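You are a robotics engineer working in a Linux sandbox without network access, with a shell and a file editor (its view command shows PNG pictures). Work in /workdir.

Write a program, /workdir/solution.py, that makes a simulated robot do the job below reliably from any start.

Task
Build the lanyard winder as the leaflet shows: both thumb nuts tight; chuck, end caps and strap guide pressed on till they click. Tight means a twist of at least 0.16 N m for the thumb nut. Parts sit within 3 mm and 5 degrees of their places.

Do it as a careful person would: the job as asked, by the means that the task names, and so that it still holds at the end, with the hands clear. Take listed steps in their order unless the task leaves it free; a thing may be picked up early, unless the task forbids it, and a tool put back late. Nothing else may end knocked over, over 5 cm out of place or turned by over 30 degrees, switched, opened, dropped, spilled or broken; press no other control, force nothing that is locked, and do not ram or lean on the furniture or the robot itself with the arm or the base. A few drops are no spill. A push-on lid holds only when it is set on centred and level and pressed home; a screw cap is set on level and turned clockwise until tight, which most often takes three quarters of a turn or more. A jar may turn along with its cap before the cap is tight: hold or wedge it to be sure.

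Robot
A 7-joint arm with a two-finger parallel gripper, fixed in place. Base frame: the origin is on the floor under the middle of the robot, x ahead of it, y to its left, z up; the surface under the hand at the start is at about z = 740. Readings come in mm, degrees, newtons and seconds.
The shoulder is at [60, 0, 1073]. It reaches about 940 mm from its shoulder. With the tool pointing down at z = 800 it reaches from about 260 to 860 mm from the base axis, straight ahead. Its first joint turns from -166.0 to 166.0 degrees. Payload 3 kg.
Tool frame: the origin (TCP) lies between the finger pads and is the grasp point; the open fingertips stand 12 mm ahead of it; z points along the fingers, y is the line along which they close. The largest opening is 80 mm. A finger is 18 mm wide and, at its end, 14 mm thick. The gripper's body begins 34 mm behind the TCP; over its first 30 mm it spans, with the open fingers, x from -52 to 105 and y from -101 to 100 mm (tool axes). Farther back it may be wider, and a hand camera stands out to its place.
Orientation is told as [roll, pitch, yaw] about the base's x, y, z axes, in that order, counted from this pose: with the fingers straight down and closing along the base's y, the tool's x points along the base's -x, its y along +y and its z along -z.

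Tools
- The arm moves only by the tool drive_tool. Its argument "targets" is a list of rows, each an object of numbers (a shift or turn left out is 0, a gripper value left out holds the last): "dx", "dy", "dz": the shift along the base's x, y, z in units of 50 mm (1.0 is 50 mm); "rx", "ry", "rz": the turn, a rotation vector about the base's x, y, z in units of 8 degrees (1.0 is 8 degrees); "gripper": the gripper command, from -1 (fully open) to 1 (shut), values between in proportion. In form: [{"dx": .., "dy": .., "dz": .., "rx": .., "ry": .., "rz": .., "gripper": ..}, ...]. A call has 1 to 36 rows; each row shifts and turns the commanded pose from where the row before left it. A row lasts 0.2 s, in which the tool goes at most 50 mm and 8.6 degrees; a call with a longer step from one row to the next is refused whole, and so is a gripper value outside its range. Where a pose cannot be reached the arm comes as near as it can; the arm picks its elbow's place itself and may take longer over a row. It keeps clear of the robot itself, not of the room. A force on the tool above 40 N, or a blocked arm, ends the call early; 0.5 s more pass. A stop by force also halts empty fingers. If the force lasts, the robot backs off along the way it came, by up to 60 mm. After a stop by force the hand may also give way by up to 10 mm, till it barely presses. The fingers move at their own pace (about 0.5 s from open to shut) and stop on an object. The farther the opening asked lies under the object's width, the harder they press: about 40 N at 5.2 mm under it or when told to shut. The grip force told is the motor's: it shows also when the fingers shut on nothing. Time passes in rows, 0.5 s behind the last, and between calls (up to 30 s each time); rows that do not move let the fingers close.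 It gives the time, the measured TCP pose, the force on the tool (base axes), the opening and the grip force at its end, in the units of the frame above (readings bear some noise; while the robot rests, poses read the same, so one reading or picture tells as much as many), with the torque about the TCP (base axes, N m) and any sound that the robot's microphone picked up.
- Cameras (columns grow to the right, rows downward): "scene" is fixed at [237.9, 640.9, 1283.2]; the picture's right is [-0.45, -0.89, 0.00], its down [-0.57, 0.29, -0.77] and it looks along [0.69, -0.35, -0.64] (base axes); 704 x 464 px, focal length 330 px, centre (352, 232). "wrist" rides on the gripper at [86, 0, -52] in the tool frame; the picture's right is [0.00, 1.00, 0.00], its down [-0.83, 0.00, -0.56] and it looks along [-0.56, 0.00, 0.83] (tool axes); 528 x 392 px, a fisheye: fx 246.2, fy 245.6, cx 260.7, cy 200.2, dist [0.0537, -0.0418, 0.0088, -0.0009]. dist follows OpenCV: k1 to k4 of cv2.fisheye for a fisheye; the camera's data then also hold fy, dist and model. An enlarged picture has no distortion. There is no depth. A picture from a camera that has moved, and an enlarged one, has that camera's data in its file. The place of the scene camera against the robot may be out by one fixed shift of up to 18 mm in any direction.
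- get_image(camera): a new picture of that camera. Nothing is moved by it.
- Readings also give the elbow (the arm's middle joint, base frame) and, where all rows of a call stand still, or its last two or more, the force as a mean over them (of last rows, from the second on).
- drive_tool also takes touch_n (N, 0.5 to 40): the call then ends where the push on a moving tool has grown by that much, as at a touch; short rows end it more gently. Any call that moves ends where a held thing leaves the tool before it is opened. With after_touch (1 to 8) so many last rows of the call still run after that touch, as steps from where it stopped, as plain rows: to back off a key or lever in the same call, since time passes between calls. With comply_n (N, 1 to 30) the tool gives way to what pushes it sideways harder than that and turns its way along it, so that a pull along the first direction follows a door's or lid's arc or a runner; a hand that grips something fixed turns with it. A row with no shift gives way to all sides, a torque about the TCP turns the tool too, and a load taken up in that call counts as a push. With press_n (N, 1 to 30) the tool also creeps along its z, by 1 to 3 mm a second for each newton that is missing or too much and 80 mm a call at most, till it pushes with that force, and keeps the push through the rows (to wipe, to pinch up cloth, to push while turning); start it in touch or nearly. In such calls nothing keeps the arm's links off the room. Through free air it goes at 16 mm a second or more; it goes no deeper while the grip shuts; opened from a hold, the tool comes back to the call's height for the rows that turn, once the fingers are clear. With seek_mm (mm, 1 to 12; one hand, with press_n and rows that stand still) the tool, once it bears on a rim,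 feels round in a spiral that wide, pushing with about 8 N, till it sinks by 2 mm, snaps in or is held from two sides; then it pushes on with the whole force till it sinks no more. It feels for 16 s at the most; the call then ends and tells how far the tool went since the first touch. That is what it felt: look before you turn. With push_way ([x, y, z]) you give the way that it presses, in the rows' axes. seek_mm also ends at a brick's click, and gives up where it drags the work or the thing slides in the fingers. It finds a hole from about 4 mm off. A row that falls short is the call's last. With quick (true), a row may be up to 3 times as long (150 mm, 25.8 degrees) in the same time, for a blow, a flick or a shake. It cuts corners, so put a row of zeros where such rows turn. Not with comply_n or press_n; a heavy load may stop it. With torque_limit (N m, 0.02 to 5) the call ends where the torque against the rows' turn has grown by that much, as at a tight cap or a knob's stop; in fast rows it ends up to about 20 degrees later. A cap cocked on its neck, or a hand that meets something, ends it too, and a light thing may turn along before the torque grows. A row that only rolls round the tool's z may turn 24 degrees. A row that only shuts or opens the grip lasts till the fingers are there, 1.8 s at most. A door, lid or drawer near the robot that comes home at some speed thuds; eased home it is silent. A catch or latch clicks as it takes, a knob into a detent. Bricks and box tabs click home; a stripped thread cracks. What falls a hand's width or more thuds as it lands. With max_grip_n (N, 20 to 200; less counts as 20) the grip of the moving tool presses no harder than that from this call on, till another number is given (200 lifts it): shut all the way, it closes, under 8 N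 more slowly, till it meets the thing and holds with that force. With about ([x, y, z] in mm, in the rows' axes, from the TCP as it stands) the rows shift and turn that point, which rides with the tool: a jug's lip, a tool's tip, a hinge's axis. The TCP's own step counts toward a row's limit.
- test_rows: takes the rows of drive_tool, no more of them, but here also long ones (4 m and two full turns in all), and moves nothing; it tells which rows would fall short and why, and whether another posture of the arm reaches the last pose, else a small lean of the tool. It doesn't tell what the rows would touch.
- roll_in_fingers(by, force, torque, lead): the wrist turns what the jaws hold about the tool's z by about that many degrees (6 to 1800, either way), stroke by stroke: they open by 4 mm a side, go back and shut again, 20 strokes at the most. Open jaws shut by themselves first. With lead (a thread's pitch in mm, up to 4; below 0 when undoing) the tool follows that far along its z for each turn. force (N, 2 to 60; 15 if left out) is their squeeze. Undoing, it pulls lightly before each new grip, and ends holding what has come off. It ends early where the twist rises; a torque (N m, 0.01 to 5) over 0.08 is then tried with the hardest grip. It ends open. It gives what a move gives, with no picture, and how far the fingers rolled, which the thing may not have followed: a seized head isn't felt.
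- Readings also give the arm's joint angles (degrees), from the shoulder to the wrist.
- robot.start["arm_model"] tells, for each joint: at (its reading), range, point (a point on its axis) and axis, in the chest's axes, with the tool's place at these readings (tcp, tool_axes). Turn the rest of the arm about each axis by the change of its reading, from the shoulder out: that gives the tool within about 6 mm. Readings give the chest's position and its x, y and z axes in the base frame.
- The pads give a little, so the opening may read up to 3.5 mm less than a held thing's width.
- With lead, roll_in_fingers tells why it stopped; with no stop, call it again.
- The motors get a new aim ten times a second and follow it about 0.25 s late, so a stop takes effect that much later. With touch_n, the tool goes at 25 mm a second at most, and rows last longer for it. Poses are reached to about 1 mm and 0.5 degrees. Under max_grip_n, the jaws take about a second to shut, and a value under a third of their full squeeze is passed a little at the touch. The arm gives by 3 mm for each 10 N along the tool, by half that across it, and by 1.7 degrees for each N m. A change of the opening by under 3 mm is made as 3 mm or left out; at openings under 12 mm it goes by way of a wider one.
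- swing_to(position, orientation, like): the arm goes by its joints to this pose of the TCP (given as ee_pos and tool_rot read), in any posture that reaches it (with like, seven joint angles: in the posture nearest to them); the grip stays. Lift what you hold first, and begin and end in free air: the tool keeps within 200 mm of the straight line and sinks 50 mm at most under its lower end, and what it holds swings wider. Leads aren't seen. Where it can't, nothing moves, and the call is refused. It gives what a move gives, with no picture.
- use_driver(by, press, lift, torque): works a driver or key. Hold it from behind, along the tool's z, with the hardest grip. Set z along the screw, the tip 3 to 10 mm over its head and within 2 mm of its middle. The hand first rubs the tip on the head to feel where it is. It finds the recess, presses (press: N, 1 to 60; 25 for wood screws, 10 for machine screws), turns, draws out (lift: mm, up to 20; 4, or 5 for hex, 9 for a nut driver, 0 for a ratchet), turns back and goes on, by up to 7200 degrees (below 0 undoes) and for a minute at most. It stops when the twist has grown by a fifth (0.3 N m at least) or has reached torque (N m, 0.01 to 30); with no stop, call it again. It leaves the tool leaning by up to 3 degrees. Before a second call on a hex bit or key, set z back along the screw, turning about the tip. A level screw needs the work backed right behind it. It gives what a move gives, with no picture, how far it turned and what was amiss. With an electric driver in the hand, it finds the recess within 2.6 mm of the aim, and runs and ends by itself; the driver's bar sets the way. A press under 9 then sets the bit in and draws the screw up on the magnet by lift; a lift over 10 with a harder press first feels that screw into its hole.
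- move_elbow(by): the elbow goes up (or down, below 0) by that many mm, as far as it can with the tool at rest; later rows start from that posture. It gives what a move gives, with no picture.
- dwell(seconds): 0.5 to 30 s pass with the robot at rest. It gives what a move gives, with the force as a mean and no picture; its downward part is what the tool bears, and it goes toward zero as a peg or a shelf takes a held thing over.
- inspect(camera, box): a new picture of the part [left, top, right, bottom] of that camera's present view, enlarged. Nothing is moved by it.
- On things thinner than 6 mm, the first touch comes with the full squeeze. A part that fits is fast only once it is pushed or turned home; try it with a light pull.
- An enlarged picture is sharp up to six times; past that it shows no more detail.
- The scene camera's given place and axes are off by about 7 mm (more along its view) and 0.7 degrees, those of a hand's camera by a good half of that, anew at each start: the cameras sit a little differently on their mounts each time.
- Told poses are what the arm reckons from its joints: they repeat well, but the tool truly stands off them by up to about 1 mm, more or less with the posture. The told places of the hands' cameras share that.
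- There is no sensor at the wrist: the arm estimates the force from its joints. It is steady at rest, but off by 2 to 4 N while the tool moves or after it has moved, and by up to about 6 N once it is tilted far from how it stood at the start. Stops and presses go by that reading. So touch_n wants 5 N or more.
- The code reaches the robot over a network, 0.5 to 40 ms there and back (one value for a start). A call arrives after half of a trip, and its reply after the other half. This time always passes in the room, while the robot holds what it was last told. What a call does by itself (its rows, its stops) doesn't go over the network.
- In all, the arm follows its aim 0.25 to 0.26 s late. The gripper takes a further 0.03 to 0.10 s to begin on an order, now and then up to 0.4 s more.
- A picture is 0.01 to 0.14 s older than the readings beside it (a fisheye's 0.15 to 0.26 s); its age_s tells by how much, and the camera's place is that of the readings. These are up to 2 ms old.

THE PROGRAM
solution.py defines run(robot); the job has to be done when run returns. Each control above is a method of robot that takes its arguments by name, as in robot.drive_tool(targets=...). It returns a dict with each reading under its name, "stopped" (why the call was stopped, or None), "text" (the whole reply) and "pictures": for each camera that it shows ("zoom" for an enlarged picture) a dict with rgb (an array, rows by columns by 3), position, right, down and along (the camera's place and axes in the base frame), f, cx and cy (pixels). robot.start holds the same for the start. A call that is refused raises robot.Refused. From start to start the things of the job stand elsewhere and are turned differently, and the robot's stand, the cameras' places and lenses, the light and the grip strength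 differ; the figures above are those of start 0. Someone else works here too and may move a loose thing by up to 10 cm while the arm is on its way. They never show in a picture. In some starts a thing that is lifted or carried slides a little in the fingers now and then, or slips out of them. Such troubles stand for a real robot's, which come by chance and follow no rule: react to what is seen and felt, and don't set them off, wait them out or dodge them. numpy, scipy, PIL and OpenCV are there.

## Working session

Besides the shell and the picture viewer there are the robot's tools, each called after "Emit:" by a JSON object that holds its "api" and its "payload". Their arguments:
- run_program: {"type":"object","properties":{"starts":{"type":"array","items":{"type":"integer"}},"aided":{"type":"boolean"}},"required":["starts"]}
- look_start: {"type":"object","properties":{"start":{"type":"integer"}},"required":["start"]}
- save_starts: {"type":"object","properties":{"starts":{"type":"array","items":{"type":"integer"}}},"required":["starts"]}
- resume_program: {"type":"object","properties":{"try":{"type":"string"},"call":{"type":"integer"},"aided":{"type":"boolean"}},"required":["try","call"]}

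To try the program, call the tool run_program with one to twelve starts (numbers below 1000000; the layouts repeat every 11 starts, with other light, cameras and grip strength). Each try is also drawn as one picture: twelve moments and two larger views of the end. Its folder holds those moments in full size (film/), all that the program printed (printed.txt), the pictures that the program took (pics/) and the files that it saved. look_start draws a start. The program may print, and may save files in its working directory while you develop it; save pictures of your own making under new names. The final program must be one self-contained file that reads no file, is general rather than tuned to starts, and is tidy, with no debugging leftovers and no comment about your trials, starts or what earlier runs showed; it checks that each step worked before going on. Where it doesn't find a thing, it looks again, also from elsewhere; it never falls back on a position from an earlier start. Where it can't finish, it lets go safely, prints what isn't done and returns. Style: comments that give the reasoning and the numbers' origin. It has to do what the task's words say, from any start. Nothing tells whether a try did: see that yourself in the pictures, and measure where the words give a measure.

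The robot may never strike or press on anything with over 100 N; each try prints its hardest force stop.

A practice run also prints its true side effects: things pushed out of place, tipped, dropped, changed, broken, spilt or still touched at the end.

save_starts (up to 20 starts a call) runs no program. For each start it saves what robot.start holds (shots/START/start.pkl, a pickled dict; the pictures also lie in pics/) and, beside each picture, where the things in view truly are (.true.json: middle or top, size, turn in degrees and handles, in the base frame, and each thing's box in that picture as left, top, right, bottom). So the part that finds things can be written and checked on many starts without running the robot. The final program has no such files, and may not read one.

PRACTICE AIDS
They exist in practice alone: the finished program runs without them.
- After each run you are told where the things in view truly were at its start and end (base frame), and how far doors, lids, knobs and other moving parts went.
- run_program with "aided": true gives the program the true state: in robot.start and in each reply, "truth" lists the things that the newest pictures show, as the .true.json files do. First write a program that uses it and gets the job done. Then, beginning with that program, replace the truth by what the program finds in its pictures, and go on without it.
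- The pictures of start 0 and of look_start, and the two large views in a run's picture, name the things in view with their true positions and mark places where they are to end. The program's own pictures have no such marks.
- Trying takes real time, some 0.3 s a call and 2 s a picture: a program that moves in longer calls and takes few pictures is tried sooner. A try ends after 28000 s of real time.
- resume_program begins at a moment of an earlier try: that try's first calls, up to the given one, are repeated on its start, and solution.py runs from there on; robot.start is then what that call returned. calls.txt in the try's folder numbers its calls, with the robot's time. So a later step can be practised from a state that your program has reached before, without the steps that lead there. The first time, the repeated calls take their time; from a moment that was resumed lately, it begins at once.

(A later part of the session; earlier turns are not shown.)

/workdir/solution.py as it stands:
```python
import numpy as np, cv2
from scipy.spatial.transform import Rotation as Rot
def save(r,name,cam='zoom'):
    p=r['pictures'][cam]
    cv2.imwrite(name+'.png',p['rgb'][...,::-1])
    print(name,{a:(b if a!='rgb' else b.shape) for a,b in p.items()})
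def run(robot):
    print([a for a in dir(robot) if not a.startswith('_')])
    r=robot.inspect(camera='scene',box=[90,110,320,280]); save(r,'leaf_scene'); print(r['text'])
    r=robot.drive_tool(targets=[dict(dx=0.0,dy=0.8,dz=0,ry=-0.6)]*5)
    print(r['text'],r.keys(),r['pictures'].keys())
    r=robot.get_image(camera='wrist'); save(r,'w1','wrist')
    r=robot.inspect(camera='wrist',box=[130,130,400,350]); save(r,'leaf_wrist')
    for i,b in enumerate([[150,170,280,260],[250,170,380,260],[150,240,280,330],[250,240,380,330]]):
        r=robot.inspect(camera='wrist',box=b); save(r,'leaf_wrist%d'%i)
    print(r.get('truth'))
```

```bash
cd /workdir/runs/002_start1; ls -R; cut -c1-600 printed.txt; cat calls.txt
```

```text
.:
calls.txt
film
film.png
leaf_scene.png
leaf_wrist.png
leaf_wrist0.png
leaf_wrist1.png
leaf_wrist2.png
leaf_wrist3.png
pics
printed.txt
solution.py
w1.png

./film:
00_0s.png
01_0s.png
02_0s.png
03_0s.png
04_0s.png
05_0s.png
06_2s.png
07_2s.png
08_2s.png
09_2s.png
10_2s.png
11_2s.png

./pics:
000_scene.json
000_scene.png
000_wrist.json
000_wrist.png
001_zoom.json
001_zoom.png
003_wrist.json
003_wrist.png
004_zoom.json
004_zoom.png
005_zoom.json
005_zoom.png
006_zoom.json
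006_zoom.png
007_zoom.json
007_zoom.png
008_zoom.json
008_zoom.png
['Refused', 'start']
leaf_scene {'position': array([  60.4,  633.4, 1442.6]), 'right': array([-0.8476, -0.5306,  0.    ]), 'down': array([-0.3525,  0.5631, -0.7475]), 'along': array([ 0.3966, -0.6335, -0.6643]), 'f': 945.5, 'cx': 753.2, 'cy': 333.0, 'age_s': 0.115, 'rgb': (464, 704, 3)}
2.73 times; it has an f, cx and cy of its own
clock: 1.9
ee_pos: [549.5, 185.2, 1015.6]
tool_rot: [0.0, -24.0, 0.0]
wrist_force: [0.2, -0.6, 0.4]
ft_torque: [0.05, 0.16, 0.02]
gripper_width: 79.9
gripper_force: 0.0
joint angles: [8.8, -7.5, 12.0, 143.7, -18.5, 22.2, 36.9]
elbow: [94.9, 22.9, 1397.1]
joints allow a turn about the tool's z of: [140.0, -250.0]
chest position: [-0.0, -0.0, 1073.0]
chest axes: [[1.0, 0.0001, 0.0], [-0.0001, 1.0, 0.0], [0.0, 0.0, 1.0]] dict_keys(['stopped', 'text', 'clock', 'ee_pos', 'tool_rot', 'wrist_force', 'ft_torque', 'gripper_width', 'gripper_force', 'joint angles', 'elbow', "joints allow a turn about the tool's z of", 'chest position', 'chest axes', 'truth', 'pictures']) dict_keys([])
w1 {'position': array([ 449.1,  185. , 1028.8]), 'right': array([ 7.e-04,  1.e+00, -8.e-04]), 'down': array([5.261e-01, 3.000e-04, 8.504e-01]), 'along': array([ 0.8504, -0.001 , -0.5261]), 'f': 246.2, 'cx': 260.7, 'cy': 200.2, 'fy': 245.6, 'dist': array([ 0.0537, -0.0418,  0.0088, -0.0009]), 'model': 'fisheye', 'age_s': 0.181, 'rgb': (392, 528, 3)}
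leaf_wrist {'position': array([ 449.1,  185. , 1028.8]), 'right': array([ 6.e-04,  1.e+00, -7.e-04]), 'down': array([5.262e-01, 2.000e-04, 8.504e-01]), 'along': array([ 0.8504, -0.0009, -0.5262]), 'f': 379.9, 'cx': 253.1, 'cy': 177.5, 'age_s': 0.177, 'rgb': (528, 528, 3)}
leaf_wrist0 {'position': array([ 449.1,  185. , 1028.8]), 'right': array([ 6.e-04,  1.e+00, -7.e-04]), 'down': array([5.262e-01, 2.000e-04, 8.504e-01]), 'along': array([ 0.8504, -0.0009, -0.5262]), 'f': 932.3, 'cx': 453.6, 'cy': 201.9, 'age_s': 0.184, 'rgb': (528, 528, 3)}
leaf_wrist1 {'position': array([ 449.1,  184.9, 1028.8]), 'right': array([ 6.e-04,  1.e+00, -6.e-04]), 'down': array([5.262e-01, 2.000e-04, 8.503e-01]), 'along': array([ 8.503e-01, -8.000e-04, -5.262e-01]), 'f': 918.8, 'cx': 40.4, 'cy': 202.4, 'age_s': 0.181, 'rgb': (528, 528, 3)}
leaf_wrist2 {'position': array([ 449.1,  184.9, 1028.8]), 'right': array([ 6.e-04,  1.e+00, -6.e-04]), 'down': array([5.262e-01, 1.000e-04, 8.503e-01]), 'along': array([ 8.503e-01, -8.000e-04, -5.262e-01]), 'f': 862.5, 'cx': 454.2, 'cy': -73.6, 'age_s': 0.164, 'rgb': (528, 528, 3)}
leaf_wrist3 {'position': array([ 449.1,  184.9, 1028.8]), 'right': array([ 5.e-04,  1.e+00, -5.e-04]), 'down': array([5.263e-01, 1.000e-04, 8.503e-01]), 'along': array([ 8.503e-01, -7.000e-04, -5.263e-01]), 'f': 848.8, 'cx': 40.0, 'cy': -71.6, 'age_s': 0.171, 'rgb': (528, 528, 3)}
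[{'name': 'brass bush', 'centre': [437.0, 208.0, 745.0], 'size': [22.0, 22.0, 11.0], 'yaw': -130.0, 'tilt': 0, 'foot_top_z': [740.0, 751.0]}, {'name': 'brass bush', 'centre': [569.0, 447.0, 745.0], 'size': [22.0, 22.0, 11.0], 'yaw': 99.0, 'tilt': 0, 'foot_top_z': [740.0, 751.0]}, {'name': 'brass bush', 'centre': [517.0, 569.0, 745.0], 'size': [22.0, 22.0, 11.0], 'yaw': -160.0, 'tilt': 0, 'foot_top_z': [740.0, 751.0]}, {'name': 'crank wheel', 'centre': [754.0, 483.0, 765.0], 'size': [113.0, 113.0, 50.0], 'yaw': -113.0, 'tilt': 0, 'foot_top_z': [740.0, 790.0]}, {'name': 'white gear', 'centre': [
1 0.0 s inspect
2 1.9 s drive_tool
3 2.0 s get_image
4 2.0 s inspect
5 2.0 s inspect
6 2.1 s inspect
7 2.1 s inspect
8 2.1 s inspect
```

```bash
cd /workdir/runs/002_start1; python3 -c "
import cv2,numpy as np
a=[cv2.rotate(cv2.imread(f'leaf_wrist{i}.png'),cv2.ROTATE_180) for i in range(4)]
cv2.imwrite('/workdir/v/l.png',cv2.resize(np.vstack([np.hstack([a[3],a[2]]),np.hstack([a[1],a[0]])]),None,fx=1.6,fy=1.6,interpolation=cv2.INTER_CUBIC))"
```

```text
(no output)
```

View /workdir/v/l.png

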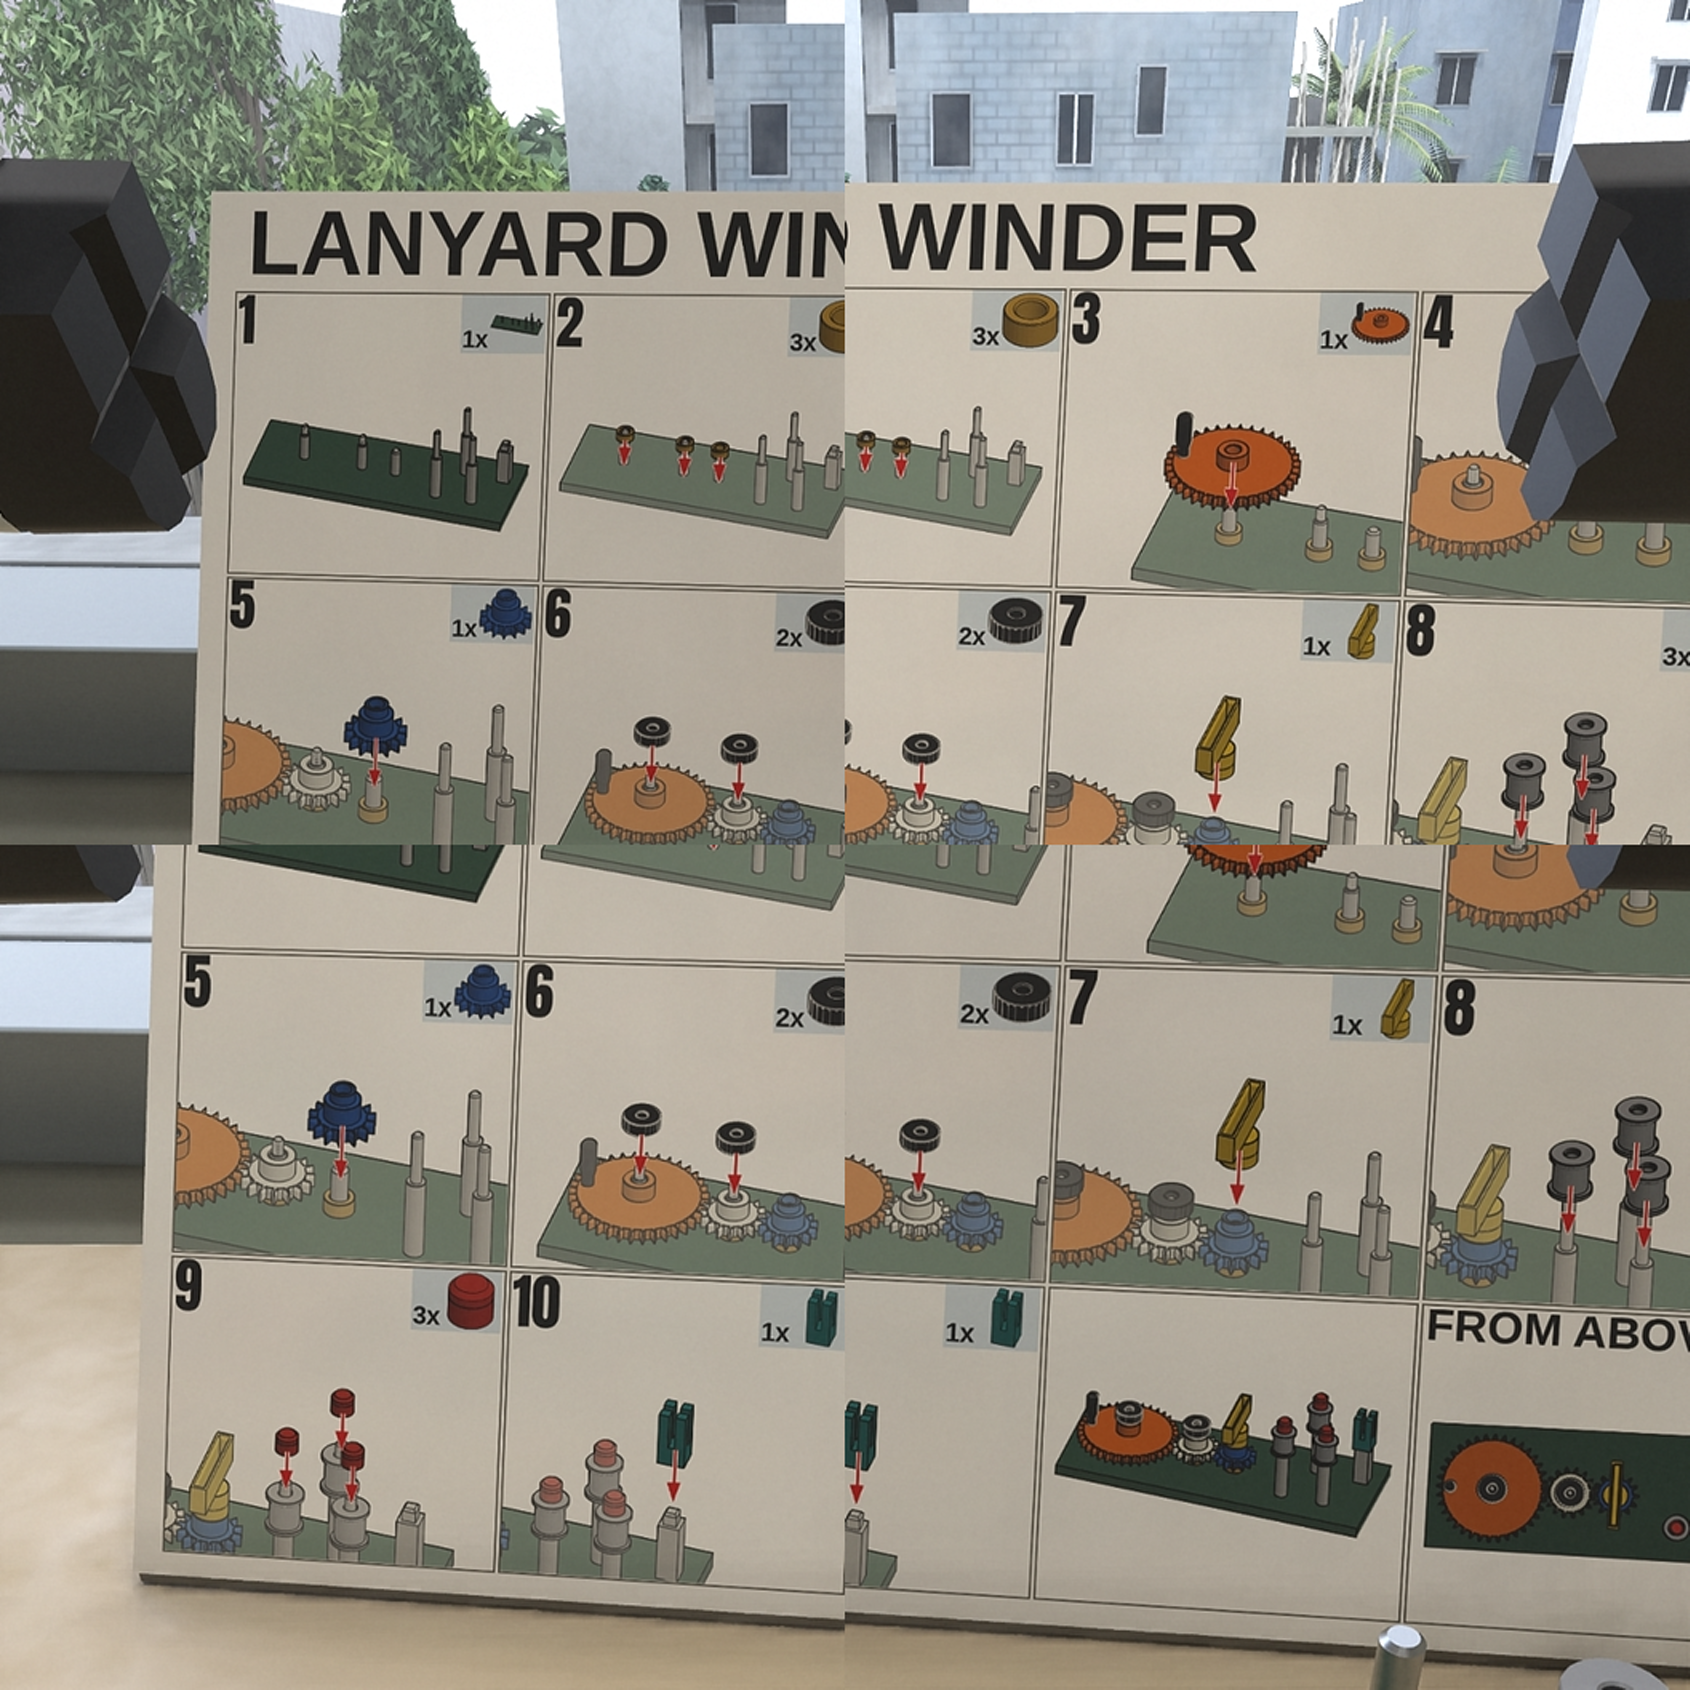

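View /workdir/runs/002_start1/leaf_scene.png

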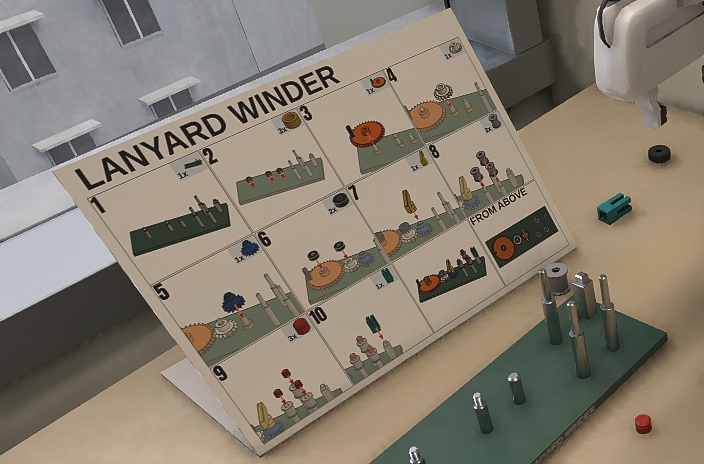

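View /workdir/runs/002_start1/film.png

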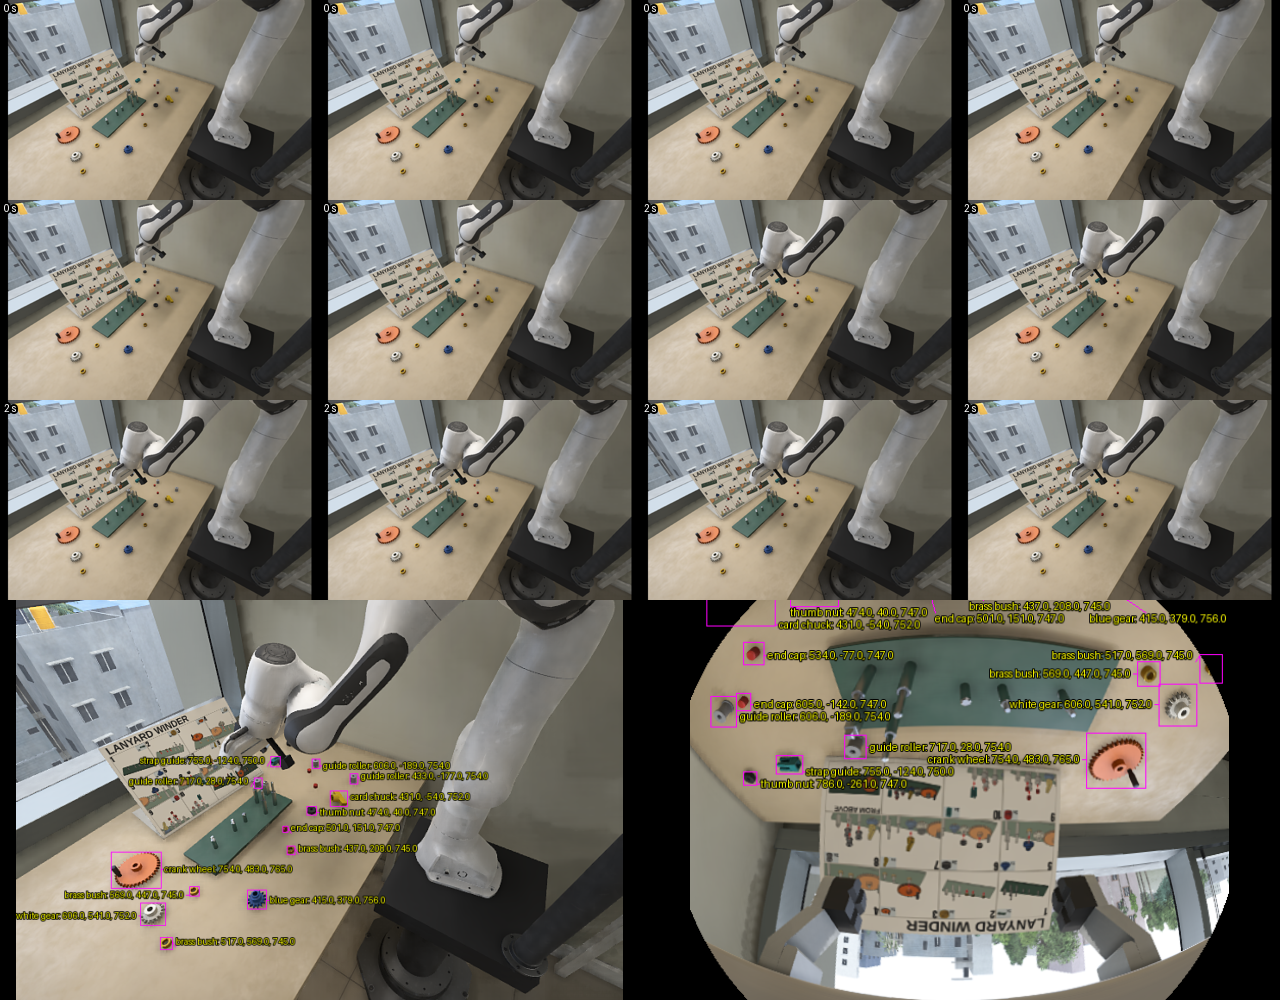

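```bash
cd /workdir; mkdir -p dev; cat > dev/xlib.py <<'EOF'
import numpy as np, cv2, pickle, math
from scipy.spatial.transform import Rotation as Rot
R0=np.diag([-1.,1.,-1.])
def rot(rpy): return Rot.from_euler('xyz',rpy,degrees=True).as_matrix()@R0
def Rz(a): return Rot.from_euler('z',a,degrees=True).as_matrix()
def Ry(a): return Rot.from_euler('y',a,degrees=True).as_matrix()
def Rx(a): return Rot.from_euler('x',a,degrees=True).as_matrix()
def ori(yaw,pitch=0): return Rz(yaw)@Ry(pitch)@R0
CAMP=np.array([86.,0,-52]); CAMA=np.array([-0.56,0,0.8285])
class X:
    def __init__(s,robot):
        s.robot=robot; s.r=robot.start; s.log=[]; s.n=0
        s.fish=robot.start['pictures'].get('wrist') if robot.start.get('pictures') else None
    @property
    def p(s): return np.array(s.r['ee_pos'],float)
    @property
    def R(s): return rot(s.r['tool_rot'])
    def show(s,tag='',full=False):
        r=s.r
        print(tag,r['clock'],r['ee_pos'],r['tool_rot'],'F',r['wrist_force'],'T',r['ft_torque'],'w',r['gripper_width'],r['gripper_force'],'stop',r['stopped'])
        for l in r['text'].split('\n'):
            if full or not l.split(':')[0] in ('clock','ee_pos','tool_rot','wrist_force','ft_torque','gripper_width','gripper_force','joint angles','elbow','chest position','chest axes',"joints allow a turn about the tool's z of"): print('     |',l)
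    def rows(s,p,R=None,step=45,astep=8,g=None):
        d=np.array(p,float)-s.p
        w=np.zeros(3) if R is None else Rot.from_matrix(R@s.R.T).as_rotvec(degrees=True)
        n=max(1,math.ceil(np.linalg.norm(d)/step),math.ceil(np.linalg.norm(w)/astep))
        row=dict(zip(('dx','dy','dz','rx','ry','rz'),map(float,np.r_[d/50,w/8]/n)))
        if g is not None: row['gripper']=1-g/40
        return [row]*n
    def go(s,p,R=None,step=45,astep=8,g=None,**kw):
        rows=s.rows(p,R,step,astep,g)
        for i in range(0,len(rows),36):
            s.r=s.robot.drive_tool(targets=rows[i:i+36],**kw)
            if s.r['stopped']: break
        return s.r
    def drive(s,rows,**kw):
        s.r=s.robot.drive_tool(targets=rows,**kw); return s.r
    def grip(s,w,**kw): return s.drive([dict(gripper=1-w/40)],**kw)
    def aim(s,t,R,dist):
        c=np.array(t,float)-dist*(R@CAMA); return c-R@CAMP
    def px(s,P):
        R=s.R; c=s.p+R@CAMP; v=R.T@(np.array(P,float)-c)
        x=v[1]; y=v@np.array([-0.8285,0,-0.56]); z=v@CAMA
        r=math.hypot(x,y)+1e-9; th=math.atan2(r,z); td=th*(1+0.0537*th**2-0.0418*th**4+0.0088*th**6-0.0009*th**8)
        return 260.7+246.2*td*x/r,200.2+245.6*td*y/r
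    def zoom(s,P,half,name):
        u,v=s.px(P)
        r=s.robot.inspect(camera='wrist',box=[int(max(0,u-half)),int(max(0,v-half)),int(min(528,u+half)),int(min(392,v+half))])
        s.keep(r['pictures']['zoom'],name,r); return r['pictures']['zoom']
    def pic(s,name,cam='wrist'):
        r=s.robot.get_image(camera=cam); s.keep(r['pictures'][cam],name,r); return r['pictures'][cam]
    def keep(s,p,name,r):
        cv2.imwrite(name+'.png',p['rgb'][...,::-1])
        pickle.dump(dict(pic=p,r={k:v for k,v in s.r.items() if k!='pictures'},truth=r.get('truth')),open(name+'.pkl','wb'))
EOF
cat > dev/e1.py <<'EOF'
def run(robot):
    x=X(robot)
    # leaflet
    R=ori(0,-24)
    x.go([600,-70,1000],R); x.show()
    for i,P in enumerate([[790,-95,790],[790,-10,790],[830,-95,870],[860,-95,940]]):
        x.zoom(P,50,'leaf%d'%i)
    k=0
    for yaw,pitch in [(0,0),(0,-25),(50,0),(-50,0),(0,30)]:
        R=ori(yaw,pitch)
        for t in ([620,70,780],[620,-100,810]):
            p=x.aim(t,R,260)
            x.go(p,R); x.show('v%d'%k)
            x.zoom(t,66,'plate%d'%k); k+=1
    x.pic('full')
EOF
cat dev/xlib.py dev/e1.py > solution.py
```

```text
(no output)
```

Emit:
{"api": "run_program", "payload": {"starts": [6]}}

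```text
start 6: the program ran to its end; ended at 23 s after 26 calls; force stops 0; side effects: none; picture: runs/003_start6/film.png
truly, at the start (base frame, mm): brass bush middle [502.0, 55.0, 745.0], turned -63.0 degrees; brass bush middle [442.0, 195.0, 745.0], turned -32.0 degrees; brass bush middle [536.0, 440.0, 745.0], turned 87.0 degrees; crank wheel middle [738.0, 415.0, 765.0], turned -89.0 degrees; white gear middle [591.0, 271.0, 752.0], turned -50.0 degrees; blue gear middle [503.0, 303.0, 756.0], turned -21.0 degrees; guide roller middle [618.0, -254.0, 754.0], turned -125.0 degrees; guide roller middle [703.0, -219.0, 754.0], turned -65.0 degrees; guide roller middle [492.0, -298.0, 754.0], turned 122.0 degrees; thumb nut middle [737.0, -287.0, 747.0], turned 168.0 degrees; thumb nut middle [395.0, -285.0, 747.0], turned -8.0 degrees; card chuck middle [508.0, -488.0, 752.0], turned 81.0 degrees; end cap middle [535.0, -238.0, 747.0], turned -96.0 degrees; end cap middle [526.0, -388.0, 747.0], turned 156.0 degrees; strap guide middle [653.0, -328.0, 750.0], turned 72.0 degrees; winder base middle [620.0, 10.0, 795.0], turned -90.0 degrees
truly, at the end (base frame, mm): brass bush middle [502.0, 55.0, 745.0], turned -63.0 degrees; brass bush middle [442.0, 195.0, 745.0], turned -32.0 degrees; brass bush middle [536.0, 440.0, 745.0], turned 87.0 degrees; crank wheel middle [738.0, 415.0, 765.0], turned -89.0 degrees; white gear middle [591.0, 271.0, 752.0], turned -50.0 degrees; blue gear middle [503.0, 303.0, 756.0], turned -21.0 degrees; guide roller middle [618.0, -254.0, 754.0], turned -125.0 degrees; guide roller middle [703.0, -219.0, 754.0], turned -65.0 degrees; guide roller middle [492.0, -298.0, 754.0], turned 122.0 degrees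; thumb nut middle [737.0, -287.0, 747.0], turned 168.0 degrees; thumb nut middle [395.0, -285.0, 747.0], turned -8.0 degrees; card chuck middle [508.0, -488.0, 752.0], turned 81.0 degrees; end cap middle [833.0, -191.0, 747.0], turned 158.0 degrees; end cap middle [535.0, -238.0, 747.0], turned -96.0 degrees; end cap middle [526.0, -388.0, 747.0], turned 156.0 degrees; strap guide middle [653.0, -328.0, 750.0], turned 72.0 degrees
 2.5 [599.9, -68.8, 1000.5] [-0.1, -23.9, 0.1] F [1.9, 0.1, -1.4] T [0.04, 0.03, 0.13] w 80.0 0.0 stop None
v0 4.8 [561.3, 68.1, 942.5] [0.1, -0.1, 0.0] F [2.8, 1.6, -0.3] T [-0.12, 0.18, 0.05] w 80.0 0.1 stop None
v1 6.9 [559.5, -98.2, 973.9] [0.1, -0.1, 0.0] F [1.5, -0.4, -1.6] T [0.06, 0.03, 0.06] w 80.0 0.1 stop None
v2 8.9 [496.9, 70.5, 903.1] [0.0, -24.9, -0.4] F [1.8, -0.3, -0.1] T [0.05, 0.14, 0.14] w 80.0 0.1 stop None
v3 10.6 [497.0, -100.9, 932.5] [0.1, -24.9, 0.0] F [-0.3, -0.3, -2.1] T [-0.04, -0.25, 0.04] w 80.0 0.1 stop None
v4 13.3 [581.4, 23.6, 944.0] [-0.1, -0.1, 50.0] F [1.4, -0.5, -0.6] T [0.1, 0.04, 0.03] w 80.0 0.1 stop None
v5 14.7 [581.7, -145.4, 973.6] [0.3, -0.3, 50.3] F [0.1, -1.6, 1.1] T [0.27, -0.1, -0.13] w 80.0 0.1 stop None
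v6 17.9 [581.8, 116.0, 943.7] [-0.1, 0.4, -50.4] F [1.4, 1.3, -0.4] T [-0.03, -0.05, 0.09] w 80.0 0.1 stop None
v7 19.2 [581.6, -55.0, 973.3] [0.0, 0.0, -49.8] F [0.6, -0.9, -0.6] T [0.24, 0.01, -0.08] w 80.0 0.1 stop None
v8 21.4 [650.4, 69.7, 951.1] [-0.2, 29.8, 0.1] F [0.6, 0.4, -0.2] T [0.03, -0.31, 0.24] w 80.0 0.1 stop None
v9 22.8 [650.6, -99.4, 981.9] [0.1, 30.1, 0.1] F [-0.8, 1.9, -0.5] T [0.03, -0.27, 0.07] w 80.0 0.1 stop None
```

```bash
cd /workdir; cat > dev/mont.py <<'EOF'
import sys,cv2,numpy as np
# usage: mont.py out cols scale rot files...
out,cols,sc,rot=sys.argv[1],int(sys.argv[2]),float(sys.argv[3]),int(sys.argv[4])
ims=[cv2.imread(f) for f in sys.argv[5:]]
if rot: ims=[cv2.rotate(i,cv2.ROTATE_180) for i in ims]
ims=[cv2.resize(i,None,fx=sc,fy=sc,interpolation=cv2.INTER_CUBIC if sc>1 else cv2.INTER_AREA) for i in ims]
h=max(i.shape[0] for i in ims);w=max(i.shape[1] for i in ims)
rows=(len(ims)+cols-1)//cols
M=np.zeros((h*rows,w*cols,3),np.uint8)
for k,i in enumerate(ims):
    cv2.putText(i,sys.argv[5+k].split('/')[-1][:-4],(3,12),0,0.45,(255,0,255),1)
    M[k//cols*h:k//cols*h+i.shape[0],k%cols*w:k%cols*w+i.shape[1]]=i
cv2.imwrite(out,M)
EOF
cd runs/003_start6; python3 ../../dev/mont.py ../../v/a.png 2 1.3 1 leaf0.png leaf2.png; python3 ../../dev/mont.py ../../v/b.png 3 1 1 plate{0,2,4,1,3,5,7,9,8}.png
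```

```text
(no output)
```

View /workdir/v/a.png

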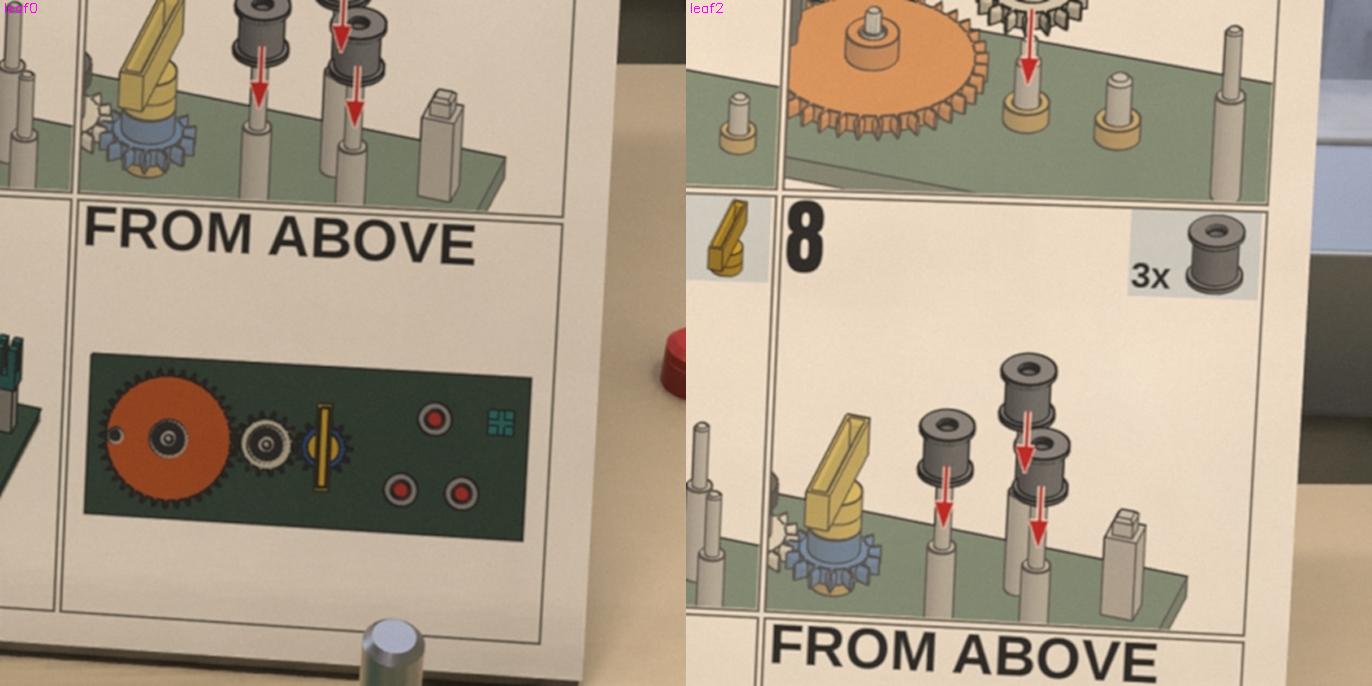

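View /workdir/v/b.png

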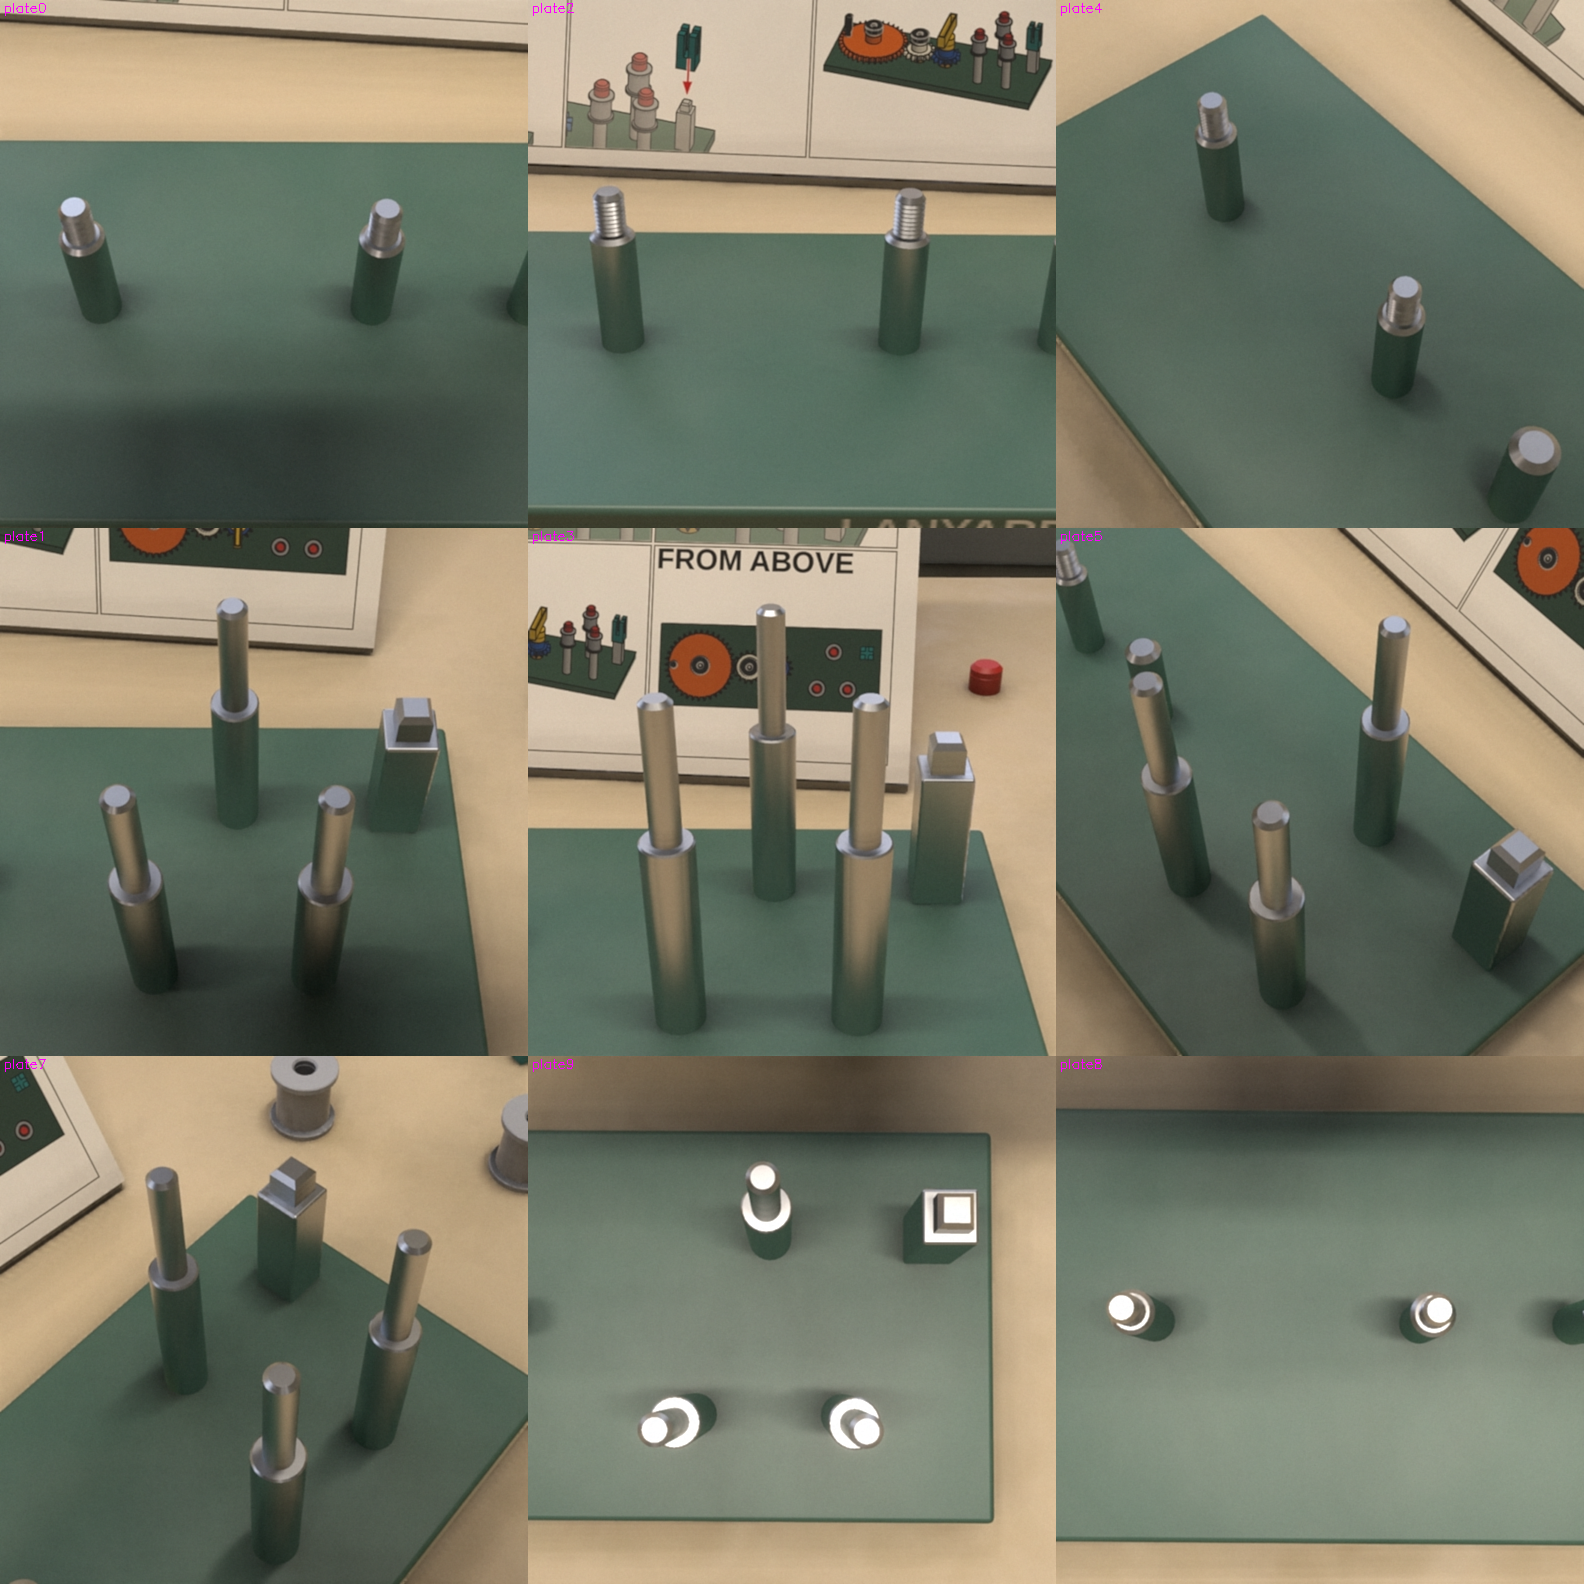

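```bash
cd /workdir; cat > dev/e2.py <<'EOF'
def run(robot):
    x=X(robot)
    parts=dict(bush=[442,195,745],white=[591,271,752],blue=[503,303,756],crank=[738,415,765],roller=[492,-298,754],nut=[395,-285,747],cap=[535,-238,747],strap=[653,-328,750],chuck=[508,-488,752])
    for n,t in parts.items():
        views=[(0,0),(0,30),(0,-28)]
        if n=='crank': views=[(40,0),(40,25),(30,-25)]
        if n=='strap': views=[(-18,0),(-18,30),(-108,-25),(-18,-25),(72,-25)]
        if n=='chuck': views=[(-9,0),(-9,30),(-99,-25),(-9,-25),(70,-25)]
        for k,(yaw,pitch) in enumerate(views):
            R=ori(yaw,pitch)
            p=x.aim(t,R,260 if n=='crank' else 190 if pitch>=0 else 230)
            x.go([x.p[0],x.p[1],max(x.p[2],930)]) if k==0 else None
            if k==0: x.go([p[0],p[1],x.p[2]],R)
            x.go(p,R); x.show('%s%d'%(n,k))
            x.zoom(t,64 if n=='crank' else 50 if n=='chuck' else 40,'%s%d'%(n,k))
EOF
cat dev/xlib.py dev/e2.py > solution.py
```

```text
(no output)
```

Emit:
{"api": "run_program", "payload": {"starts": [6], "aided": true}}

```text
start 6: the program ran to its end; ended at 59 s after 80 calls; force stops 1, the hardest at 40 N; side effects: none; picture: runs/004_start6/film.png
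truly, at the start (base frame, mm): brass bush middle [502.0, 55.0, 745.0], turned -63.0 degrees; brass bush middle [442.0, 195.0, 745.0], turned -32.0 degrees; brass bush middle [536.0, 440.0, 745.0], turned 87.0 degrees; crank wheel middle [738.0, 415.0, 765.0], turned -89.0 degrees; white gear middle [591.0, 271.0, 752.0], turned -50.0 degrees; blue gear middle [503.0, 303.0, 756.0], turned -21.0 degrees; guide roller middle [618.0, -254.0, 754.0], turned -125.0 degrees; guide roller middle [703.0, -219.0, 754.0], turned -65.0 degrees; guide roller middle [492.0, -298.0, 754.0], turned 122.0 degrees; thumb nut middle [737.0, -287.0, 747.0], turned 168.0 degrees; thumb nut middle [395.0, -285.0, 747.0], turned -8.0 degrees; card chuck middle [508.0, -488.0, 752.0], turned 81.0 degrees; end cap middle [535.0, -238.0, 747.0], turned -96.0 degrees; end cap middle [526.0, -388.0, 747.0], turned 156.0 degrees; strap guide middle [653.0, -328.0, 750.0], turned 72.0 degrees; winder base middle [620.0, 10.0, 795.0], turned -90.0 degrees
truly, at the end (base frame, mm): brass bush middle [502.0, 55.0, 745.0], turned -63.0 degrees; brass bush middle [442.0, 195.0, 745.0], turned -32.0 degrees; brass bush middle [536.0, 440.0, 745.0], turned 87.0 degrees; crank wheel middle [738.0, 415.0, 765.0], turned -89.0 degrees; white gear middle [591.0, 271.0, 752.0], turned -50.0 degrees; blue gear middle [503.0, 303.0, 756.0], turned -21.0 degrees; guide roller middle [618.0, -254.0, 754.0], turned -125.0 degrees; guide roller middle [703.0, -219.0, 754.0], turned -65.0 degrees; guide roller middle [492.0, -298.0, 754.0], turned 122.0 degrees; thumb nut middle [737.0, -287.0, 747.0], turned 168.0 degrees; thumb nut middle [395.0, -285.0, 747.0], turned -8.0 degrees; card chuck middle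 [508.0, -488.0, 752.0], turned 81.0 degrees; end cap middle [833.0, -191.0, 747.0], turned 158.0 degrees; end cap middle [535.0, -238.0, 747.0], turned -96.0 degrees; end cap middle [526.0, -388.0, 747.0], turned 156.0 degrees; strap guide middle [653.0, -328.0, 750.0], turned 72.0 degrees
 6 at its end (1 is at the shoulder); short by 6.0 mm and 3.0 degrees)
strap3 48.7 [560.7, -298.1, 858.1] [-0.1, -25.2, -17.6] F [1.8, 0.7, -2.5] T [-0.09, -0.01, -0.03] w 80.0 0.0 stop None
strap4 50.1 [575.1, -327.7, 855.9] [-0.6, -25.6, 4.7] F [-0.3, -0.6, -0.1] T [0.06, -0.04, 0.16] w 80.0 0.0 stop None
     | out of reach, approached as far as the arm can: row 4 (row 4: joint 6, 7 at its end (1 is at the shoulder); short by 14.0 mm and 8.0 degrees)
chuck0 52.3 [569.4, -331.5, 866.2] [-1.3, -25.4, 4.0] F [1.5, -0.8, -0.3] T [0.11, 0.02, 0.23] w 80.0 0.0 stop None
     | out of reach, approached as far as the arm can: row 1 (row 1: joint 6, 7 at its end (1 is at the shoulder); short by 40.0 mm and 7.0 degrees)
chuck1 53.1 [568.6, -332.4, 866.2] [-1.5, -24.9, 3.6] F [3.1, 0.1, -2.3] T [0.08, 0.21, 0.06] w 80.0 0.0 stop None
     | out of reach, approached as far as the arm can: row 1 (row 1: joint 6, 7 at its end (1 is at the shoulder); short by 20.0 mm and 7.0 degrees)
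chuck2 56.0 [532.1, -378.5, 859.9] [-0.1, -25.5, -75.9] F [-0.7, 0.9, 1.0] T [0.09, -0.16, 0.0] w 80.0 0.1 stop None
     | out of reach, approached as far as the arm can: row 11 (row 11: joint 5, 6 at its end (1 is at the shoulder); short by 5.0 mm and 8.0 degrees)
chuck3 58.5 [425.6, -460.4, 860.8] [-0.6, -25.0, -15.6] F [0.3, -1.8, -0.8] T [0.29, -0.02, 0.23] w 80.0 0.1 stop stopped in row 9: the force on the tool passed its limit at 40 N (the readings are from after the stop); the commanded pose is now the measured one
     | out of reach, approached as far as the arm can: row 9 (row 9: joint 6, 7 at its end (1 is at the shoulder); short by 9.0 mm and 4.0 degrees)
     | the forearm leant on something, up to 26 N
     | stops so far: 1, the hardest at 40 N
     | stopped in row 9: the force on the tool passed its limit at 40 N (the readings are from after the stop); the commanded pose is now the measured one
chuck4 59.3 [427.8, -459.7, 862.1] [-0.7, -25.1, -15.1] F [2.5, -1.1, 0.4] T [0.03, 0.12, 0.13] w 80.0 0.1 stop stopped in row 1: the arm was blocked (forearm on something outside); the commanded pose is now the measured one
     | out of reach, approached as far as the arm can: row 1 (row 1: joint 6, 7 at its end (1 is at the shoulder); short by 6.0 mm and 4.0 degrees)
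     | the forearm leant on something, up to 28 N
     | stops so far: 2, the hardest at 40 N
     | stopped in row 1: the arm was blocked (forearm on something outside); the commanded pose is now the measured one
```

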